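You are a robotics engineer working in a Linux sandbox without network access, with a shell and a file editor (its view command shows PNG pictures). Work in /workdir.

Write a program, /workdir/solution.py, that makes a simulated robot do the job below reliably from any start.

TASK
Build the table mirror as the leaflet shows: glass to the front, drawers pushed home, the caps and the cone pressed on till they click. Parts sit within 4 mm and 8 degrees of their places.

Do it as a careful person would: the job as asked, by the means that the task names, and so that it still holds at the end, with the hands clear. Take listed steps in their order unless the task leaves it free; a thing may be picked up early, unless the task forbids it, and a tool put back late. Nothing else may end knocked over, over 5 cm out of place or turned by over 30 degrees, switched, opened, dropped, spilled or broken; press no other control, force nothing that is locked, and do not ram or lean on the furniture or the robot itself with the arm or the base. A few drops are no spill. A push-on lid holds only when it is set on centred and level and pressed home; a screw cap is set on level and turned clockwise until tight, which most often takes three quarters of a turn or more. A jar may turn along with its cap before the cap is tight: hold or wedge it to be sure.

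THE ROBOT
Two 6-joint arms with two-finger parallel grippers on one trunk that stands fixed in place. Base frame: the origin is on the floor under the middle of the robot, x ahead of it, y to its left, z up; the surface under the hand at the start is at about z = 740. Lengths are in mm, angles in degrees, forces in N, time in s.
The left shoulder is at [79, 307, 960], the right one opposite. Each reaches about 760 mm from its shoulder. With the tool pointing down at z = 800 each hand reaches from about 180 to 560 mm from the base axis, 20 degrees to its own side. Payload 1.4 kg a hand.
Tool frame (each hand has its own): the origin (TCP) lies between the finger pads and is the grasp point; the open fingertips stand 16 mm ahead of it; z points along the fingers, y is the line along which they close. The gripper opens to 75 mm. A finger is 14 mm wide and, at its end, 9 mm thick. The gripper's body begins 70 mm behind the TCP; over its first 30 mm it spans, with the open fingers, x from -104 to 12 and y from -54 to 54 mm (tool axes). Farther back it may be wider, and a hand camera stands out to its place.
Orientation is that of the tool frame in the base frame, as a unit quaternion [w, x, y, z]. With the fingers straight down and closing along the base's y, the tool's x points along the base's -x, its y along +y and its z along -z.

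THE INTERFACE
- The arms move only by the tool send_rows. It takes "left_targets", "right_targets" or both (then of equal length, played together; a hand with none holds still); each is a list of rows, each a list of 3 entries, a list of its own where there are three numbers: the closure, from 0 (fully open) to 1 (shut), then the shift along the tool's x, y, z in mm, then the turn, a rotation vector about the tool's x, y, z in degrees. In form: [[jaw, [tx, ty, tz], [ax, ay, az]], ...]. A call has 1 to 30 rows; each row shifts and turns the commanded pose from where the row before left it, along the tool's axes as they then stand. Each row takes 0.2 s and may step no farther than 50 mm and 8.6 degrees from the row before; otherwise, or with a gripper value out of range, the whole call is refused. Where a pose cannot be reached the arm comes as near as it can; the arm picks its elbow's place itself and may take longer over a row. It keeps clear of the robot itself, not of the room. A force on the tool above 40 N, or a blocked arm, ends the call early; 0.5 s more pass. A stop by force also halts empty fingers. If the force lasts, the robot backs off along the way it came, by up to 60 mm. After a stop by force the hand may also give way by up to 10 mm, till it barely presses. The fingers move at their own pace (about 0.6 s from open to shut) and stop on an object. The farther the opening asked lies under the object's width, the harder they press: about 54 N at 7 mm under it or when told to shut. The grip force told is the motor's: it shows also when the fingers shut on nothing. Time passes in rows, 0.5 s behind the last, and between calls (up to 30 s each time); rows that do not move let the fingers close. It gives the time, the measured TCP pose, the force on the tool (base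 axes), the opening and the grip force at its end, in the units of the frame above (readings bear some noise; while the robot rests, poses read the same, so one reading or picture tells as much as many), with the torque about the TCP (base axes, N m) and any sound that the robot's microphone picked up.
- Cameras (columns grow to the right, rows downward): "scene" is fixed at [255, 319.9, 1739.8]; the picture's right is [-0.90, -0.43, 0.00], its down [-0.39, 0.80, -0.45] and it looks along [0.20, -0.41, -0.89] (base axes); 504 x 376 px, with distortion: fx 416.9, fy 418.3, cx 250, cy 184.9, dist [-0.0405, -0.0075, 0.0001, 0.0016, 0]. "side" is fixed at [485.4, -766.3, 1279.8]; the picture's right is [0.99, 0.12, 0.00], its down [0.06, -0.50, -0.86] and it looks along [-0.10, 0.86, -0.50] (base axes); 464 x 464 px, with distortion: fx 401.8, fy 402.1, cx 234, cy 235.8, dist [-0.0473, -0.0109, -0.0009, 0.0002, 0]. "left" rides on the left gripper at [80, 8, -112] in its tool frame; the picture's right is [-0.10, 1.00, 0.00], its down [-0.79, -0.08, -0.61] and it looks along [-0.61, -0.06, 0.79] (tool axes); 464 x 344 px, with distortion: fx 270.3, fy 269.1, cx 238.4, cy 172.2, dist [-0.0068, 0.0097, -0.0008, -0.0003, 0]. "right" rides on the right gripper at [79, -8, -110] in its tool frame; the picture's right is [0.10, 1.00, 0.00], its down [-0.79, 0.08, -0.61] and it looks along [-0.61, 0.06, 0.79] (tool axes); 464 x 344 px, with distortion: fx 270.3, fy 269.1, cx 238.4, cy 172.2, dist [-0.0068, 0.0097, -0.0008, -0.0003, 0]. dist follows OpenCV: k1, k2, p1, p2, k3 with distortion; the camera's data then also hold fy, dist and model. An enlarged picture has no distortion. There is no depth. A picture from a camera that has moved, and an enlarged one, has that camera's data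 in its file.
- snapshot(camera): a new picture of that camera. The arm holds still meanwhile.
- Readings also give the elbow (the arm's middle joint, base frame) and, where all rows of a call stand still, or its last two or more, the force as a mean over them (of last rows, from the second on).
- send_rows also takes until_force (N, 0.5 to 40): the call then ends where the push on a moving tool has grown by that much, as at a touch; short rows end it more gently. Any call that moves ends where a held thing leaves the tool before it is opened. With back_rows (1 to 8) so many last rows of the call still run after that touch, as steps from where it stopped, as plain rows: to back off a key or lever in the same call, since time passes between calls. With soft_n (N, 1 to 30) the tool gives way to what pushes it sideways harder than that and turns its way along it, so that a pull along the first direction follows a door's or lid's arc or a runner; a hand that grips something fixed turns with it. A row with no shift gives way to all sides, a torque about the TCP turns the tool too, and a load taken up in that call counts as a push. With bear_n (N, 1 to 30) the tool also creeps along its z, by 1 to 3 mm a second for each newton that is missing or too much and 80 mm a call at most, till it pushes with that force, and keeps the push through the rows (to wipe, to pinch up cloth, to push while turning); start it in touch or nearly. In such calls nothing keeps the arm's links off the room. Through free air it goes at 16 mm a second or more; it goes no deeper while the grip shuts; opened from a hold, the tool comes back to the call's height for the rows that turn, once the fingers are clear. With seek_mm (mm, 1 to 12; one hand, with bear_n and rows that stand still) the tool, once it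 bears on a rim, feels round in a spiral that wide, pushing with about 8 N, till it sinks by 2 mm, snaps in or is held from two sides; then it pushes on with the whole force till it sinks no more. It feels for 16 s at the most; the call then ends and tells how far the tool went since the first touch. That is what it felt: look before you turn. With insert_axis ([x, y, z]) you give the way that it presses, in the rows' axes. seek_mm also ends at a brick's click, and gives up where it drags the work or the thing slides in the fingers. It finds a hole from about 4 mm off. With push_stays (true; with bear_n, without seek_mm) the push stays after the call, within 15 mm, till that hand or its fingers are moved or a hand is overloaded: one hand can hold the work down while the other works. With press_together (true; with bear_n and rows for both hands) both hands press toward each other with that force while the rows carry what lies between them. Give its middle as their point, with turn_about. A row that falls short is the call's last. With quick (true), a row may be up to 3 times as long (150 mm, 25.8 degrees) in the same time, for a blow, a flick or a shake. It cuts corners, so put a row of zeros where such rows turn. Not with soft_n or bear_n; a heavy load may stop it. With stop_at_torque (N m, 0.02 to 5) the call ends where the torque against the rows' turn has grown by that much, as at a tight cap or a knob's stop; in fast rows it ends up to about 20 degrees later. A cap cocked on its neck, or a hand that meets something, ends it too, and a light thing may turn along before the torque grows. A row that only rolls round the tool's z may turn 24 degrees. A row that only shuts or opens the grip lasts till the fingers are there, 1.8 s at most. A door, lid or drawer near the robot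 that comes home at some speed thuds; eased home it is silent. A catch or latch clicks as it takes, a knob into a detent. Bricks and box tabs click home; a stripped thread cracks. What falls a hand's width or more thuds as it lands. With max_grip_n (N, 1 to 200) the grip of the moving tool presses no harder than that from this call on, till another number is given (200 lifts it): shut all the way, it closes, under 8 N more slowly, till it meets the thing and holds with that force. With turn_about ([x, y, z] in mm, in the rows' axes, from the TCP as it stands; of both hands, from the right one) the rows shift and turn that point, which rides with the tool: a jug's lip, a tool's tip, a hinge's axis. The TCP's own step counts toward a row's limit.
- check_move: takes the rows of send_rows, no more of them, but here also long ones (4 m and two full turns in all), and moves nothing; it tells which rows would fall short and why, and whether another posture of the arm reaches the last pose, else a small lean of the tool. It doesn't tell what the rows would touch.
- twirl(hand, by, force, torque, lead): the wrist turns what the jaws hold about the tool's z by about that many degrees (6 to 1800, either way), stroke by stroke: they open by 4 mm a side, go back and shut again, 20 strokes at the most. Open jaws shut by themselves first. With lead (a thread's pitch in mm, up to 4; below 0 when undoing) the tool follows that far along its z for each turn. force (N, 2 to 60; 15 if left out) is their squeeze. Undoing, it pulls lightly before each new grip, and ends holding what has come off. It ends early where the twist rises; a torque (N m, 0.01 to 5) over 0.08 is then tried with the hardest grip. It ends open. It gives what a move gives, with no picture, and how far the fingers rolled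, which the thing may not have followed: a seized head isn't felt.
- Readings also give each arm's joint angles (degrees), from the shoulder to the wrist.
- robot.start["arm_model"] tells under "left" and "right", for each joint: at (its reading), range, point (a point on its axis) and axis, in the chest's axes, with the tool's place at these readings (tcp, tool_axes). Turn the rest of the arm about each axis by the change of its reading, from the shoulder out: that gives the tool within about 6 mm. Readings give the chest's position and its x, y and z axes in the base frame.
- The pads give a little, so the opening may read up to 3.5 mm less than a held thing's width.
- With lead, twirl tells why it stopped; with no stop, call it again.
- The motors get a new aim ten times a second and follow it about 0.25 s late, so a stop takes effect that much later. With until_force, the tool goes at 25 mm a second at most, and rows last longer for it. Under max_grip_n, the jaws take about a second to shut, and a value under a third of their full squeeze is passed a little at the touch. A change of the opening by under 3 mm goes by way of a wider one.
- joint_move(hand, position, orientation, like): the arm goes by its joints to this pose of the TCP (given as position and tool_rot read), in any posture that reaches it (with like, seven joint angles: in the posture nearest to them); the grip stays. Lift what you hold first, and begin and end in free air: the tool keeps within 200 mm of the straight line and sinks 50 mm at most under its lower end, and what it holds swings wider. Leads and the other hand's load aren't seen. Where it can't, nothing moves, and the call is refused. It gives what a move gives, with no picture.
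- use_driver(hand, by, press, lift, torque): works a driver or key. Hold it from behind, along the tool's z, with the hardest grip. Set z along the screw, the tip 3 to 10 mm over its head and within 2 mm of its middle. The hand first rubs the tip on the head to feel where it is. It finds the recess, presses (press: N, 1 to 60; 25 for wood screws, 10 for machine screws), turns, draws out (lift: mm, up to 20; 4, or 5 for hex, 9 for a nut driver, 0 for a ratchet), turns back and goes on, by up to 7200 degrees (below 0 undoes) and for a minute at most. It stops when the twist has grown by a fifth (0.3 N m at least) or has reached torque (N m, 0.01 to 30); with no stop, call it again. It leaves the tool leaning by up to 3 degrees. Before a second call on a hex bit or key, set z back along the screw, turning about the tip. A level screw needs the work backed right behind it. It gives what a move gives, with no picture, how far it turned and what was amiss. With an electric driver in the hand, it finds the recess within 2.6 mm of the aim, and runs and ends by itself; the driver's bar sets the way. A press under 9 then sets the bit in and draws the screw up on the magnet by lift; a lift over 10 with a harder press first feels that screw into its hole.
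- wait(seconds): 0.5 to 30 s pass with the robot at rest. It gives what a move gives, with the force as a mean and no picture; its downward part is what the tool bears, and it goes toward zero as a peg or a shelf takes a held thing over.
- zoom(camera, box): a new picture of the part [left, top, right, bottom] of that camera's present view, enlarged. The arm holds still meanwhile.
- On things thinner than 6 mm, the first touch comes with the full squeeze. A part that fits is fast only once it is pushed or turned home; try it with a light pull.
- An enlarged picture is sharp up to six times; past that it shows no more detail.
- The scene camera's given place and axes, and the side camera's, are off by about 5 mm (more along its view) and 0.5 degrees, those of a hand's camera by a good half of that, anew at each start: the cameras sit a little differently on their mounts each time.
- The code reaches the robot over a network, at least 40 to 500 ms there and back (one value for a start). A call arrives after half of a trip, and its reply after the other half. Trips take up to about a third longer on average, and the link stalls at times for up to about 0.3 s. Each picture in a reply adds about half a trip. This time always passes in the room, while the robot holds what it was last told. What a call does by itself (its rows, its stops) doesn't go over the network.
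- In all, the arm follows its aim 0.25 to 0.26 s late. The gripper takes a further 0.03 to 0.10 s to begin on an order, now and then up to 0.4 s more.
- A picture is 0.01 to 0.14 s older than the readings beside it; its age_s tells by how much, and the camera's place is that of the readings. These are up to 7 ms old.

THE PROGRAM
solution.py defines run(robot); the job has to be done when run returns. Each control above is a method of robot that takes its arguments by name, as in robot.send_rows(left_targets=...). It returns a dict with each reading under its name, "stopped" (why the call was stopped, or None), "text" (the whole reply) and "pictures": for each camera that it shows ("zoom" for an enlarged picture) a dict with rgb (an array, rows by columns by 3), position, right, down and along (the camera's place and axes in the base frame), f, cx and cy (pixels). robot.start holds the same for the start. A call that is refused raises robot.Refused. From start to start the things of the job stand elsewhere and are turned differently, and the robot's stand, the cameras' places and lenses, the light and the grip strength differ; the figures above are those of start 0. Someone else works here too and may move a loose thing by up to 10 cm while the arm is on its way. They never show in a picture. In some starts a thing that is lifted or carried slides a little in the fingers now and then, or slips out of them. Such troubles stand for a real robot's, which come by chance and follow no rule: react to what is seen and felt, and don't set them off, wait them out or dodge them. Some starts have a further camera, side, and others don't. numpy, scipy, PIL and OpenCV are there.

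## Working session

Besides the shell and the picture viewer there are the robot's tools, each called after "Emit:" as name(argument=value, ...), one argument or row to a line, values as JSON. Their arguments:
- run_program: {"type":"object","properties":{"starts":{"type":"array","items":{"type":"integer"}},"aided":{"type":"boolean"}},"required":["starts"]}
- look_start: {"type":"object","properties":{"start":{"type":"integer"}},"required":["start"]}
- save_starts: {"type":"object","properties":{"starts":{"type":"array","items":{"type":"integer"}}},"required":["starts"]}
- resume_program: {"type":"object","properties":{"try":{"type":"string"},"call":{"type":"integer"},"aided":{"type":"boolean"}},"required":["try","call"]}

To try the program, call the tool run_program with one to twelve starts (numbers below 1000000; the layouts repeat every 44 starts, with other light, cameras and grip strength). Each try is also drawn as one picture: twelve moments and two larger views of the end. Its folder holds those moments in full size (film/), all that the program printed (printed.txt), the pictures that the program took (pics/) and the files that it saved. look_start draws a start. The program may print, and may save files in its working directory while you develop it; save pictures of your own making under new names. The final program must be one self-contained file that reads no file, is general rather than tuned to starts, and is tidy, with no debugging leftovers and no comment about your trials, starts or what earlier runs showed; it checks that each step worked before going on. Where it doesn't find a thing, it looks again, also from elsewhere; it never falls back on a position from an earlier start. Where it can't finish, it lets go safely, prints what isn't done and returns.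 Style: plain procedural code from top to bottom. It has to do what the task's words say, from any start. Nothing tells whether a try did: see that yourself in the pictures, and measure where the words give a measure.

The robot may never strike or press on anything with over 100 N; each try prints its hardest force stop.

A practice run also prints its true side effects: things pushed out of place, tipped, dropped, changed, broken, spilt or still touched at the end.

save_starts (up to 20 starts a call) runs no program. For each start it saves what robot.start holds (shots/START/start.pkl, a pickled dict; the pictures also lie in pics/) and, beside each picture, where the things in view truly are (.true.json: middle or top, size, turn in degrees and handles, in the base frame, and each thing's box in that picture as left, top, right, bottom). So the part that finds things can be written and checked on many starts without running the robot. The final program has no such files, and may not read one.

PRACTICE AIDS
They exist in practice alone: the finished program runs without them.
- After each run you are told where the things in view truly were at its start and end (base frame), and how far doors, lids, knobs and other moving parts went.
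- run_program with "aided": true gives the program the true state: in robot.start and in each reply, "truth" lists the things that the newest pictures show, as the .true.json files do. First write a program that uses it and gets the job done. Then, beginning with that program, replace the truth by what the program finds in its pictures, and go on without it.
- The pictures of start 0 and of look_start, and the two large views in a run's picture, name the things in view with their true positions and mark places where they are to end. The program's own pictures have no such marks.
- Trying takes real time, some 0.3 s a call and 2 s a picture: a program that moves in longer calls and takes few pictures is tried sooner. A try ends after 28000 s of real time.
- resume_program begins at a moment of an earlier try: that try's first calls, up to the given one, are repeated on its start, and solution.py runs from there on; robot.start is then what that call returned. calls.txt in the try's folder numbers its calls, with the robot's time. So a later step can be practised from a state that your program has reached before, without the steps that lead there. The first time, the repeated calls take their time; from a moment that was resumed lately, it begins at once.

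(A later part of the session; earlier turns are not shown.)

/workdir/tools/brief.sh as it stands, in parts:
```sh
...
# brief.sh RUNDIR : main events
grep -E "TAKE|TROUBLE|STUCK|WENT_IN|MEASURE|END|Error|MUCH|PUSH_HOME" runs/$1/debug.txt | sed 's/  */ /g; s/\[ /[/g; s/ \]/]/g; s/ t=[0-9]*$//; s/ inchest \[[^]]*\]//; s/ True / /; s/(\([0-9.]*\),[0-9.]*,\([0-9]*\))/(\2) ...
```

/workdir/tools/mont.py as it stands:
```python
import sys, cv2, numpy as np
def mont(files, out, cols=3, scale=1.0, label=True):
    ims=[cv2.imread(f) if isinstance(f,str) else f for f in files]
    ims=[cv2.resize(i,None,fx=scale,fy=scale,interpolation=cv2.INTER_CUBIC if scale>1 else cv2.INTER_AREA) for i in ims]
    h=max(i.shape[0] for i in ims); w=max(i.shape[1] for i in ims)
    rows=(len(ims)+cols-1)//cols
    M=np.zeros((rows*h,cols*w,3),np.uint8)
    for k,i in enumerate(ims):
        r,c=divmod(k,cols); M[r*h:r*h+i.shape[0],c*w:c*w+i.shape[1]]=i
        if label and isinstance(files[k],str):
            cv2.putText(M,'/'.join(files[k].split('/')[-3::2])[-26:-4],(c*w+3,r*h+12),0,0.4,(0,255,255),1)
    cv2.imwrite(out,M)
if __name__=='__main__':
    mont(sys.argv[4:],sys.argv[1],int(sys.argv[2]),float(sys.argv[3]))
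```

Emit:
run_program(
  starts=[1,2,3,4,6,7,9,10],
  aided=true,
)

```text
start 1: the program ran to its end; ended at 801 s after 485 calls; force stops 0; side effects: none; picture: runs/022_start1/film.png
truly, at the start (base frame, mm): cream drawer chest middle [373.0, 108.0, 785.0], turned 170.0 degrees; green mini drawer middle [340.0, 339.0, 765.0], turned -95.0 degrees; pink mini drawer middle [487.0, 326.0, 765.0], turned -95.0 degrees; purple mini drawer middle [332.0, 249.0, 765.0], turned -95.0 degrees; gold mirror post middle [384.0, -87.0, 805.0], turned -95.0 degrees; gold mirror post middle [377.0, -166.0, 805.0], turned -95.0 degrees; round pink mirror middle [470.0, -135.0, 812.0], turned -95.0 degrees; blue earring dish middle [382.0, 3.0, 756.0], turned -83.0 degrees; white post cap middle [274.0, -45.0, 759.0], turned -37.0 degrees; white post cap middle [281.0, -112.0, 759.0], turned -95.0 degrees; yellow ring cone middle [265.0, -155.0, 773.0], turned 9.0 degrees; folded lilac t-shirt middle [419.0, -434.0, 769.0], turned -89.0 degrees; green felt board middle [389.0, 79.0, 744.0], turned -95.0 degrees; folded lilac t-shirt middle [436.0, -429.0, 749.0], turned -91.0 degrees; wooden parts stand middle [425.0, -131.0, 781.0], turned -95.0 degrees
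truly, at the end (base frame, mm): cream drawer chest middle [466.0, 90.0, 785.0], turned -95.0 degrees; green mini drawer middle [465.0, 154.0, 777.0], turned -96.0 degrees; pink mini drawer middle [459.0, 90.0, 777.0], turned -96.0 degrees; purple mini drawer middle [453.0, 27.0, 777.0], turned -96.0 degrees; gold mirror post middle [499.0, 161.0, 853.0], turned -95.0 degrees; gold mirror post middle [486.0, 13.0, 853.0], turned -95.0 degrees; round pink mirror middle [492.0, 87.0, 885.0], turned -95.0 degrees; blue earring dish middle [450.0, 131.0, 808.0], turned 3.0 degrees; white post cap middle [486.0, 13.0, 910.0], turned -41.0 degrees; white post cap middle [499.0, 161.0, 910.0], turned -86.0 degrees; yellow ring cone middle [440.0, 42.0, 825.0], turned 80.0 degrees; folded lilac t-shirt middle [419.0, -434.0, 769.0], turned -89.0 degrees; folded lilac t-shirt middle [436.0, -429.0, 749.0], turned -91.0 degrees; wooden parts stand middle [425.0, -131.0, 781.0], turned -95.0 degrees; white washing basket middle [475.0, 540.0, 785.0], turned -180.0 degrees; green felt board middle [389.0, 79.0, 744.0], turned -95.0 degrees
Trouble: the place for the post 1 is not where it was
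Trouble: the place for the mirror is not where it was
The mirror is built.

start 2: the program ran to its end; ended at 984 s after 538 calls; force stops 0; side effects: mirror head is still touched; picture: runs/022_start2/film.png
truly, at the start (base frame, mm): cream drawer chest middle [433.0, 42.0, 785.0], turned 171.0 degrees; green mini drawer middle [422.0, 273.0, 765.0], turned -93.0 degrees; pink mini drawer middle [569.0, 265.0, 765.0], turned -93.0 degrees; purple mini drawer middle [417.0, 184.0, 765.0], turned -93.0 degrees; gold mirror post middle [480.0, -151.0, 805.0], turned -93.0 degrees; gold mirror post middle [475.0, -231.0, 805.0], turned -93.0 degrees; round pink mirror middle [568.0, -196.0, 812.0], turned -93.0 degrees; blue earring dish middle [701.0, 305.0, 748.0], turned -9.0 degrees; white post cap middle [363.0, -130.0, 759.0], turned 160.0 degrees; white post cap middle [378.0, -180.0, 759.0], turned -93.0 degrees; yellow ring cone middle [375.0, -240.0, 773.0], turned -93.0 degrees; wooden parts stand middle [523.0, -193.0, 781.0], turned -93.0 degrees; green felt board middle [480.0, 15.0, 744.0], turned -93.0 degrees; white washing basket middle [575.0, 490.0, 785.0], turned 180.0 degrees; lilac t-shirt middle [598.0, 498.0, 788.0]; folded lilac t-shirt middle [519.0, -484.0, 769.0], turned -89.0 degrees
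truly, at the end (base frame, mm): cream drawer chest middle [444.0, -27.0, 785.0], turned -124.0 degrees; green mini drawer middle [474.0, 30.0, 777.0], turned -124.0 degrees; pink mini drawer middle [439.0, -23.0, 777.0], turned -123.0 degrees; purple mini drawer middle [403.0, -76.0, 777.0], turned -125.0 degrees; gold mirror post middle [425.0, -103.0, 853.0], turned -124.0 degrees; gold mirror post middle [507.0, 21.0, 853.0], turned -124.0 degrees; round pink mirror middle [160.0, -345.0, 956.0], turned 138.0 degrees; blue earring dish middle [451.0, 17.0, 808.0], turned -25.0 degrees; white post cap middle [363.0, -130.0, 759.0], turned 160.0 degrees; white post cap middle [378.0, -180.0, 759.0], turned -93.0 degrees; yellow ring cone middle [398.0, -56.0, 825.0], turned 159.0 degrees; folded lilac t-shirt middle [519.0, -484.0, 769.0], turned -89.0 degrees; folded lilac t-shirt middle [536.0, -479.0, 749.0], turned -91.0 degrees
Trouble: the place for the mirror is not where it was
Trouble: the place for the mirror is not where it was
Trouble: the place for the mirror is not where it was
Trouble: the place for the mirror is not where it was
Trouble: the place for the mirror is not where it was
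Trouble: the place for the mirror is not where it was
Trouble: there is no free place for the mirror
Not done: mirror, cap 1, cap 2

start 3: the program ran to its end; ended at 860 s after 471 calls; force stops 0; side effects: none; picture: runs/022_start3/film.png
truly, at the start (base frame, mm): cream drawer chest middle [519.0, 85.0, 782.0], turned -93.0 degrees; green mini drawer middle [317.0, 245.0, 765.0], turned -92.0 degrees; pink mini drawer middle [464.0, 239.0, 765.0], turned -92.0 degrees; purple mini drawer middle [313.0, 155.0, 765.0], turned -92.0 degrees; gold mirror post middle [381.0, -178.0, 805.0], turned -92.0 degrees; gold mirror post middle [378.0, -258.0, 805.0], turned -92.0 degrees; round pink mirror middle [469.0, -222.0, 812.0], turned -92.0 degrees; blue earring dish middle [285.0, -75.0, 756.0], turned 135.0 degrees; white post cap middle [294.0, -143.0, 759.0], turned -66.0 degrees; white post cap middle [280.0, -209.0, 759.0], turned -92.0 degrees; yellow ring cone middle [274.0, -258.0, 773.0], turned -103.0 degrees; wooden parts stand middle [425.0, -220.0, 781.0], turned -92.0 degrees; green felt board middle [378.0, -13.0, 744.0], turned -92.0 degrees
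truly, at the end (base frame, mm): cream drawer chest middle [465.0, 1.0, 785.0], turned -93.0 degrees; green mini drawer middle [461.0, 65.0, 777.0], turned -94.0 degrees; pink mini drawer middle [457.0, 1.0, 777.0], turned -94.0 degrees; purple mini drawer middle [455.0, -63.0, 777.0], turned -94.0 degrees; gold mirror post middle [495.0, 73.0, 854.0], turned -93.0 degrees; gold mirror post middle [487.0, -74.0, 854.0], turned -93.0 degrees; round pink mirror middle [491.0, 3.0, 885.0], turned -93.0 degrees; blue earring dish middle [447.0, 42.0, 808.0], turned 87.0 degrees; white post cap middle [487.0, -74.0, 910.0], turned -84.0 degrees; white post cap middle [495.0, 73.0, 910.0], turned -50.0 degrees; yellow ring cone middle [441.0, -48.0, 825.0], turned 178.0 degrees; folded lilac t-shirt middle [419.0, -534.0, 769.0], turned -89.0 degrees; folded lilac t-shirt middle [436.0, -529.0, 749.0], turned -91.0 degrees; wooden parts stand middle [425.0, -220.0, 781.0], turned -92.0 degrees; white washing basket middle [475.0, 440.0, 785.0], turned -180.0 degrees; lilac t-shirt middle [497.0, 448.0, 788.0]
Trouble: the purple drawer has left the fingers
The mirror is built.

start 4: the program ran to its end; ended at 514 s after 290 calls; force stops 0; side effects: mirror post is still touched; picture: runs/022_start4/film.png
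truly, at the start (base frame, mm): cream drawer chest middle [440.0, 40.0, 785.0], turned -146.0 degrees; green mini drawer middle [351.0, 298.0, 765.0], turned -90.0 degrees; pink mini drawer middle [498.0, 299.0, 765.0], turned -90.0 degrees; purple mini drawer middle [352.0, 208.0, 765.0], turned -90.0 degrees; gold mirror post middle [436.0, -122.0, 805.0], turned -90.0 degrees; gold mirror post middle [437.0, -202.0, 805.0], turned -90.0 degrees; round pink mirror middle [527.0, -161.0, 812.0], turned -90.0 degrees; blue earring dish middle [584.0, 226.0, 753.0], turned -10.0 degrees; white post cap middle [336.0, -98.0, 759.0], turned -90.0 degrees; white post cap middle [336.0, -139.0, 759.0], turned -172.0 degrees; yellow ring cone middle [355.0, -217.0, 773.0], turned -93.0 degrees; green felt board middle [425.0, 43.0, 744.0], turned -90.0 degrees; folded lilac t-shirt middle [469.0, -484.0, 769.0], turned -89.0 degrees; folded lilac t-shirt middle [486.0, -479.0, 749.0], turned -91.0 degrees; wooden parts stand middle [482.0, -161.0, 781.0], turned -90.0 degrees
truly, at the end (base frame, mm): cream drawer chest middle [440.0, 40.0, 785.0], turned -146.0 degrees; green mini drawer middle [489.0, 82.0, 777.0], turned -145.0 degrees; pink mini drawer middle [436.0, 46.0, 777.0], turned -145.0 degrees; purple mini drawer middle [383.0, 10.0, 777.0], turned -146.0 degrees; gold mirror post middle [152.0, 365.0, 981.0], turned -56.0 degrees; gold mirror post middle [437.0, -202.0, 805.0], turned -90.0 degrees; round pink mirror middle [527.0, -161.0, 812.0], turned -90.0 degrees; blue earring dish middle [463.0, 77.0, 808.0], turned -85.0 degrees; white post cap middle [336.0, -98.0, 759.0], turned -90.0 degrees; white post cap middle [337.0, -139.0, 759.0],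 turned -172.0 degrees; yellow ring cone middle [387.0, 30.0, 825.0], turned 120.0 degrees; folded lilac t-shirt middle [469.0, -484.0, 769.0], turned -89.0 degrees; folded lilac t-shirt middle [486.0, -479.0, 749.0], turned -91.0 degrees; white washing basket middle [525.0, 490.0, 785.0], turned -180.0 degrees
Trouble: not well seated: green drawer
Trouble: the place for the post 1 is not where it was
Trouble: the place for the post 1 is not where it was
Trouble: the place for the post 1 is not where it was
Trouble: the place for the post 1 is not where it was
Trouble: the place for the post 1 is not where it was
Trouble: there is no free place for the post 1
Not done: mirror, post 1, post 2, cap 1, cap 2

start 6: the program ran to its end; ended at 958 s after 552 calls; force stops 0; side effects: none; picture: runs/022_start6/film.png
truly, at the start (base frame, mm): cream drawer chest middle [453.0, 69.0, 785.0], turned -31.0 degrees; green mini drawer middle [381.0, 299.0, 765.0], turned -94.0 degrees; pink mini drawer middle [549.0, 290.0, 765.0], turned -9.0 degrees; purple mini drawer middle [374.0, 209.0, 765.0], turned -94.0 degrees; gold mirror post middle [433.0, -126.0, 805.0], turned -94.0 degrees; gold mirror post middle [428.0, -206.0, 805.0], turned -94.0 degrees; round pink mirror middle [520.0, -172.0, 812.0], turned -94.0 degrees; blue earring dish middle [278.0, 15.0, 755.0], turned 154.0 degrees; white post cap middle [335.0, -94.0, 759.0], turned -94.0 degrees; white post cap middle [331.0, -154.0, 759.0], turned -94.0 degrees; yellow ring cone middle [327.0, -214.0, 773.0], turned -94.0 degrees; folded lilac t-shirt middle [469.0, -484.0, 769.0], turned -89.0 degrees; folded lilac t-shirt middle [486.0, -479.0, 749.0], turned -91.0 degrees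; white washing basket middle [525.0, 490.0, 785.0], turned -180.0 degrees; lilac t-shirt middle [547.0, 498.0, 788.0]; wooden parts stand middle [476.0, -169.0, 781.0], turned -94.0 degrees
truly, at the end (base frame, mm): cream drawer chest middle [469.0, 28.0, 785.0], turned -93.0 degrees; green mini drawer middle [466.0, 93.0, 777.0], turned -93.0 degrees; pink mini drawer middle [460.0, 29.0, 777.0], turned -95.0 degrees; purple mini drawer middle [458.0, -35.0, 777.0], turned -92.0 degrees; gold mirror post middle [500.0, 100.0, 853.0], turned -93.0 degrees; gold mirror post middle [491.0, -48.0, 853.0], turned -94.0 degrees; round pink mirror middle [495.0, 31.0, 885.0], turned -93.0 degrees; blue earring dish middle [453.0, 70.0, 808.0], turned 1.0 degrees; white post cap middle [491.0, -48.0, 910.0], turned -113.0 degrees; white post cap middle [500.0, 101.0, 910.0], turned -142.0 degrees; yellow ring cone middle [444.0, -20.0, 825.0], turned 143.0 degrees; folded lilac t-shirt middle [469.0, -484.0, 769.0], turned -89.0 degrees; folded lilac t-shirt middle [486.0, -479.0, 749.0], turned -91.0 degrees
Trouble: the purple drawer has left the fingers
Trouble: the place for the post 1 is not where it was
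Trouble: the place for the post 1 is not where it was
Trouble: the place for the post 1 is not where it was
Trouble: the place for the mirror is not where it was
The mirror is built.

start 7: the program ran to its end; ended at 895 s after 516 calls; force stops 0; side effects: none; picture: runs/022_start7/film.png
truly, at the start (base frame, mm): cream drawer chest middle [546.0, 47.0, 785.0], turned -98.0 degrees; green mini drawer middle [342.0, 296.0, 765.0], turned -90.0 degrees; pink mini drawer middle [489.0, 297.0, 765.0], turned -90.0 degrees; purple mini drawer middle [343.0, 206.0, 765.0], turned -90.0 degrees; gold mirror post middle [428.0, -123.0, 805.0], turned -90.0 degrees; gold mirror post middle [429.0, -203.0, 805.0], turned -90.0 degrees; round pink mirror middle [518.0, -162.0, 812.0], turned -90.0 degrees; blue earring dish middle [442.0, 199.0, 756.0], turned -138.0 degrees; white post cap middle [328.0, -99.0, 759.0], turned -90.0 degrees; white post cap middle [322.0, -168.0, 759.0], turned 88.0 degrees; yellow ring cone middle [329.0, -219.0, 773.0], turned -90.0 degrees; green felt board middle [417.0, 42.0, 744.0], turned -90.0 degrees; folded lilac t-shirt middle [469.0, -484.0, 769.0], turned -89.0 degrees; folded lilac t-shirt middle [486.0, -479.0, 749.0], turned -91.0 degrees; wooden parts stand middle [473.0, -163.0, 781.0], turned -90.0 degrees
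truly, at the end (base frame, mm): cream drawer chest middle [478.0, 50.0, 785.0], turned -89.0 degrees; green mini drawer middle [469.0, 114.0, 777.0], turned -90.0 degrees; pink mini drawer middle [470.0, 50.0, 777.0], turned -90.0 degrees; purple mini drawer middle [471.0, -14.0, 777.0], turned -90.0 degrees; gold mirror post middle [502.0, 125.0, 853.0], turned -89.0 degrees; gold mirror post middle [505.0, -23.0, 853.0], turned -89.0 degrees; round pink mirror middle [612.0, 45.0, 749.0], turned -113.0 degrees; blue earring dish middle [457.0, 90.0, 808.0], turned 147.0 degrees; white post cap middle [328.0, -99.0, 759.0], turned -90.0 degrees; white post cap middle [322.0, -168.0, 759.0], turned 88.0 degrees; yellow ring cone middle [456.0, 0.0, 825.0], turned 178.0 degrees; folded lilac t-shirt middle [469.0, -484.0, 769.0], turned -89.0 degrees; folded lilac t-shirt middle [486.0, -479.0, 749.0], turned -91.0 degrees
Trouble: the place for the mirror is not where it was
Trouble: the place for the mirror is not where it was
Trouble: the place for the mirror is not where it was
Trouble: the place for the mirror is not where it was
Trouble: the place for the mirror is not where it was
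Trouble: not well seated: mirror
Not done: mirror, cap 1, cap 2

start 9: the program ran to its end; ended at 1127 s after 689 calls; force stops 0; side effects: none; picture: runs/022_start9/film.png
truly, at the start (base frame, mm): cream drawer chest middle [351.0, -9.0, 785.0], turned 177.0 degrees; green mini drawer middle [344.0, 250.0, 765.0], turned -91.0 degrees; pink mini drawer middle [494.0, 224.0, 765.0], turned 88.0 degrees; purple mini drawer middle [343.0, 160.0, 765.0], turned -91.0 degrees; gold mirror post middle [422.0, -171.0, 805.0], turned -91.0 degrees; gold mirror post middle [421.0, -251.0, 805.0], turned -91.0 degrees; round pink mirror middle [511.0, -212.0, 812.0], turned -91.0 degrees; blue earring dish middle [528.0, 140.0, 756.0], turned -14.0 degrees; white post cap middle [336.0, -152.0, 759.0], turned -158.0 degrees; white post cap middle [321.0, -205.0, 759.0], turned -91.0 degrees; yellow ring cone middle [321.0, -265.0, 773.0], turned -91.0 degrees; wooden parts stand middle [466.0, -211.0, 781.0], turned -91.0 degrees; green felt board middle [413.0, -6.0, 744.0], turned -91.0 degrees; folded lilac t-shirt middle [469.0, -534.0, 769.0], turned -89.0 degrees; folded lilac t-shirt middle [486.0, -529.0, 749.0], turned -91.0 degrees
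truly, at the end (base frame, mm): cream drawer chest middle [463.0, -1.0, 785.0], turned -81.0 degrees; green mini drawer middle [446.0, 61.0, 777.0], turned -82.0 degrees; pink mini drawer middle [455.0, -2.0, 777.0], turned -79.0 degrees; purple mini drawer middle [466.0, -65.0, 777.0], turned -80.0 degrees; gold mirror post middle [477.0, 76.0, 853.0], turned -81.0 degrees; gold mirror post middle [501.0, -70.0, 853.0], turned -81.0 degrees; round pink mirror middle [488.0, 6.0, 885.0], turned -81.0 degrees; blue earring dish middle [437.0, 35.0, 808.0], turned -19.0 degrees; white post cap middle [501.0, -70.0, 910.0], turned -118.0 degrees; white post cap middle [476.0, 76.0, 911.0], turned 16.0 degrees; yellow ring cone middle [449.0, -54.0, 825.0], turned -171.0 degrees; folded lilac t-shirt middle [469.0, -534.0, 769.0], turned -89.0 degrees; wooden parts stand middle [466.0, -211.0, 781.0], turned -91.0 degrees; folded lilac t-shirt middle [486.0, -529.0, 749.0], turned -91.0 degrees; white washing basket middle [525.0, 440.0, 785.0], turned -180.0 degrees
Trouble: not well seated: mirror
Trouble: not well seated: mirror
Trouble: the cap 1 does not go into its seat
Trouble: the place for the cap 1 is not where it was
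The mirror is built.

start 10: the program ran to its end; ended at 592 s after 344 calls; force stops 0; side effects: mirror post is still touched; picture: runs/022_start10/film.png
truly, at the start (base frame, mm): cream drawer chest middle [581.0, 146.0, 785.0], turned 60.0 degrees; green mini drawer middle [409.0, 332.0, 765.0], turned 65.0 degrees; pink mini drawer middle [560.0, 315.0, 765.0], turned -90.0 degrees; purple mini drawer middle [413.0, 225.0, 765.0], turned -90.0 degrees; gold mirror post middle [495.0, -105.0, 805.0], turned -90.0 degrees; gold mirror post middle [495.0, -185.0, 805.0], turned -90.0 degrees; round pink mirror middle [585.0, -145.0, 812.0], turned -90.0 degrees; blue earring dish middle [433.0, -30.0, 756.0], turned -95.0 degrees; white post cap middle [395.0, -80.0, 759.0], turned -90.0 degrees; white post cap middle [397.0, -150.0, 759.0], turned -102.0 degrees; yellow ring cone middle [395.0, -200.0, 773.0], turned -90.0 degrees; wooden parts stand middle [540.0, -145.0, 781.0], turned -90.0 degrees; green felt board middle [485.0, 60.0, 744.0], turned -90.0 degrees; white washing basket middle [575.0, 540.0, 785.0], turned -180.0 degrees; folded lilac t-shirt middle [519.0, -434.0, 769.0], turned -89.0 degrees; lilac t-shirt middle [597.0, 548.0, 788.0]
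truly, at the end (base frame, mm): cream drawer chest middle [464.0, 53.0, 785.0], turned -90.0 degrees; green mini drawer middle [457.0, 117.0, 777.0], turned -91.0 degrees; pink mini drawer middle [457.0, 53.0, 777.0], turned -91.0 degrees; purple mini drawer middle [457.0, -11.0, 777.0], turned -89.0 degrees; gold mirror post middle [153.0, 358.0, 980.0], turned -55.0 degrees; gold mirror post middle [495.0, -185.0, 805.0], turned -90.0 degrees; round pink mirror middle [585.0, -145.0, 812.0], turned -90.0 degrees; blue earring dish middle [445.0, 94.0, 808.0], turned -125.0 degrees; white post cap middle [395.0, -80.0, 759.0], turned -90.0 degrees; white post cap middle [400.0, -150.0, 759.0], turned -103.0 degrees; yellow ring cone middle [442.0, 3.0, 825.0], turned -30.0 degrees; folded lilac t-shirt middle [519.0, -434.0, 769.0], turned -89.0 degrees; folded lilac t-shirt middle [536.0, -429.0, 749.0], turned -91.0 degrees
Trouble: the purple drawer has left the fingers
Trouble: the place for the post 1 is not where it was
Trouble: the place for the post 1 is not where it was
Trouble: the place for the post 1 is not where it was
Trouble: the place for the post 1 is not where it was
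Trouble: the place for the post 1 is not where it was
Trouble: there is no free place for the post 1
Not done: mirror, post 1, post 2, cap 1, cap 2
```

```bash
cd /workdir; for s in 1 2 4 6 7 10; do grep -B2 "TROUBLE the place" runs/022_start$s/debug.txt | grep LOOK | head -2 | sed "s/^/$s /; s/fix \[[^]]*\]//" | cut -c1-140; done; F=""; for s in 1 2 4 6 7 10; do n=$(grep -m1 "TROUBLE the place" runs/022_start$s/debug.txt | sed 's/\[\([0-9]*\)\].*/\1/'); python3 -c "
import cv2;a=cv2.imread('runs/022_start$s/dbg/%04d.jpg'%$n);cv2.imwrite('/tmp/w/s$s.png',a[:,:464])"; F="$F /tmp/w/s$s.png"; done; python3 tools/mont.py v/a.png 3 1 $F
```

```text
1 [341] LOOK l chest unclear  m 77/426
1 [380] LOOK r chest unclear  m 24/28
2 [389] LOOK r chest hidden  m 225/247 0.27(0.87,0.01,14) 0.87(0.91,0.94,256) 0.87(0.91,0.94,258)
2 [416] LOOK r chest hidden  m 166/172 0.00(0.00,0.00,0) 0.85(0.89,0.94,253) 0.86(0.91,0.91,259)
4 [234] LOOK l chest hidden  m 617/818 0.00(0.00,0.00,0) 0.95(0.96,0.99,201) 0.96(0.97,0.99,201)
4 [244] LOOK l chest hidden  m 613/812 0.00(0.00,0.00,0) 0.96(0.97,0.99,202) 0.96(0.97,0.99,202)
6 [316] LOOK l chest hidden  m 35/37 0.16(0.47,0.06,42) 0.95(0.97,0.98,181) 0.95(0.97,0.97,181)
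6 [326] LOOK l chest hidden  m 72/85 0.30(0.99,0.00,4) 0.94(0.96,0.97,181) 0.94(0.95,0.98,181)
7 [362] LOOK r chest hidden  m 100/106 0.22(0.72,0.00,5) 0.74(0.82,0.86,315) 0.74(0.84,0.82,334)
7 [375] LOOK r chest unclear  m 4/7
10 [288] LOOK l chest hidden  m 62/87 0.00(0.00,0.00,0) 0.91(0.93,0.97,196) 0.92(0.93,0.97,197)
10 [298] LOOK l chest hidden  m 150/175 0.00(0.00,0.00,6) 0.92(0.93,0.97,199) 0.92(0.94,0.98,199)
```

View /workdir/v/a.png

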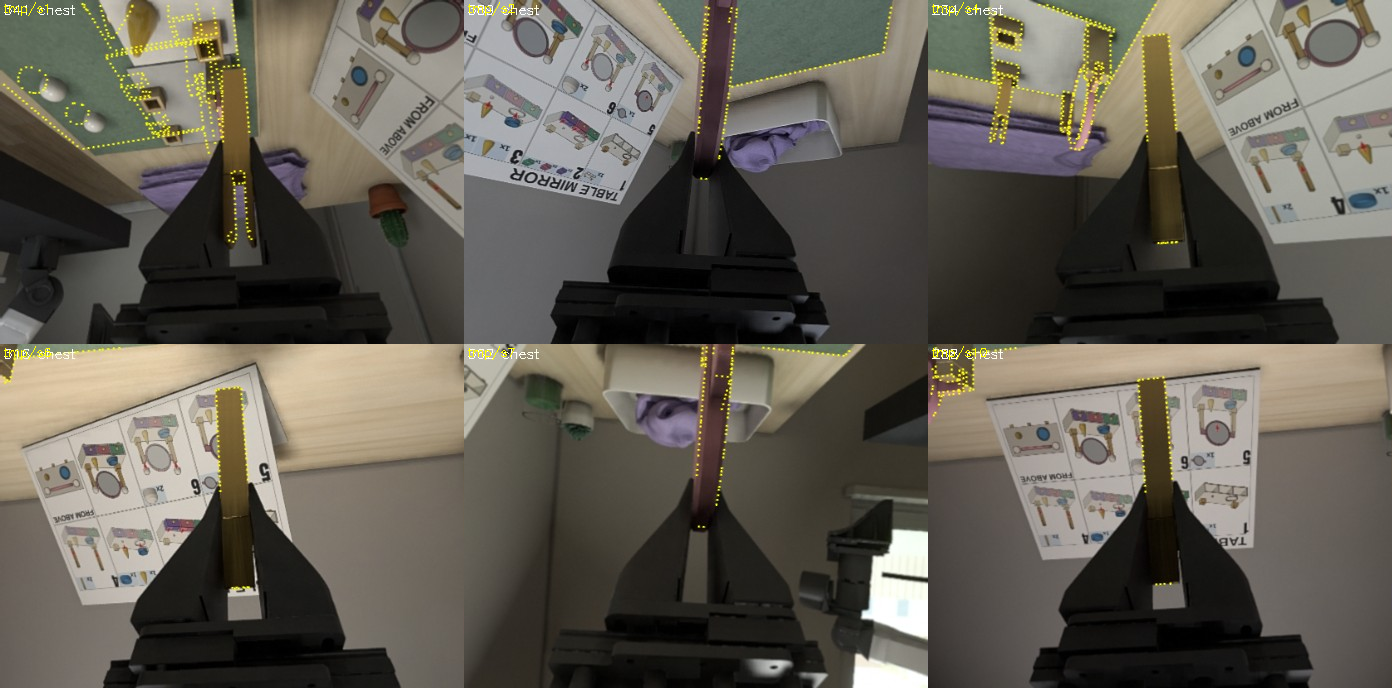

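```bash
cd /workdir && wc -l src/* && ls runs | tail -30 && cat hook.py
```

```text
      0 src/__pycache__
    307 src/cell.py
    194 src/debug.py
     63 src/dev0.py
     33 src/dev1.py
    157 src/find.py
     75 src/geo.py
     10 src/head.txt
    564 src/job.py
     56 src/kin.py
    217 src/move.py
    134 src/parts.py
    279 src/plan.py
    340 src/see.py
    131 src/shape.py
   2560 totalwc: src/__pycache__: Is a directory
```

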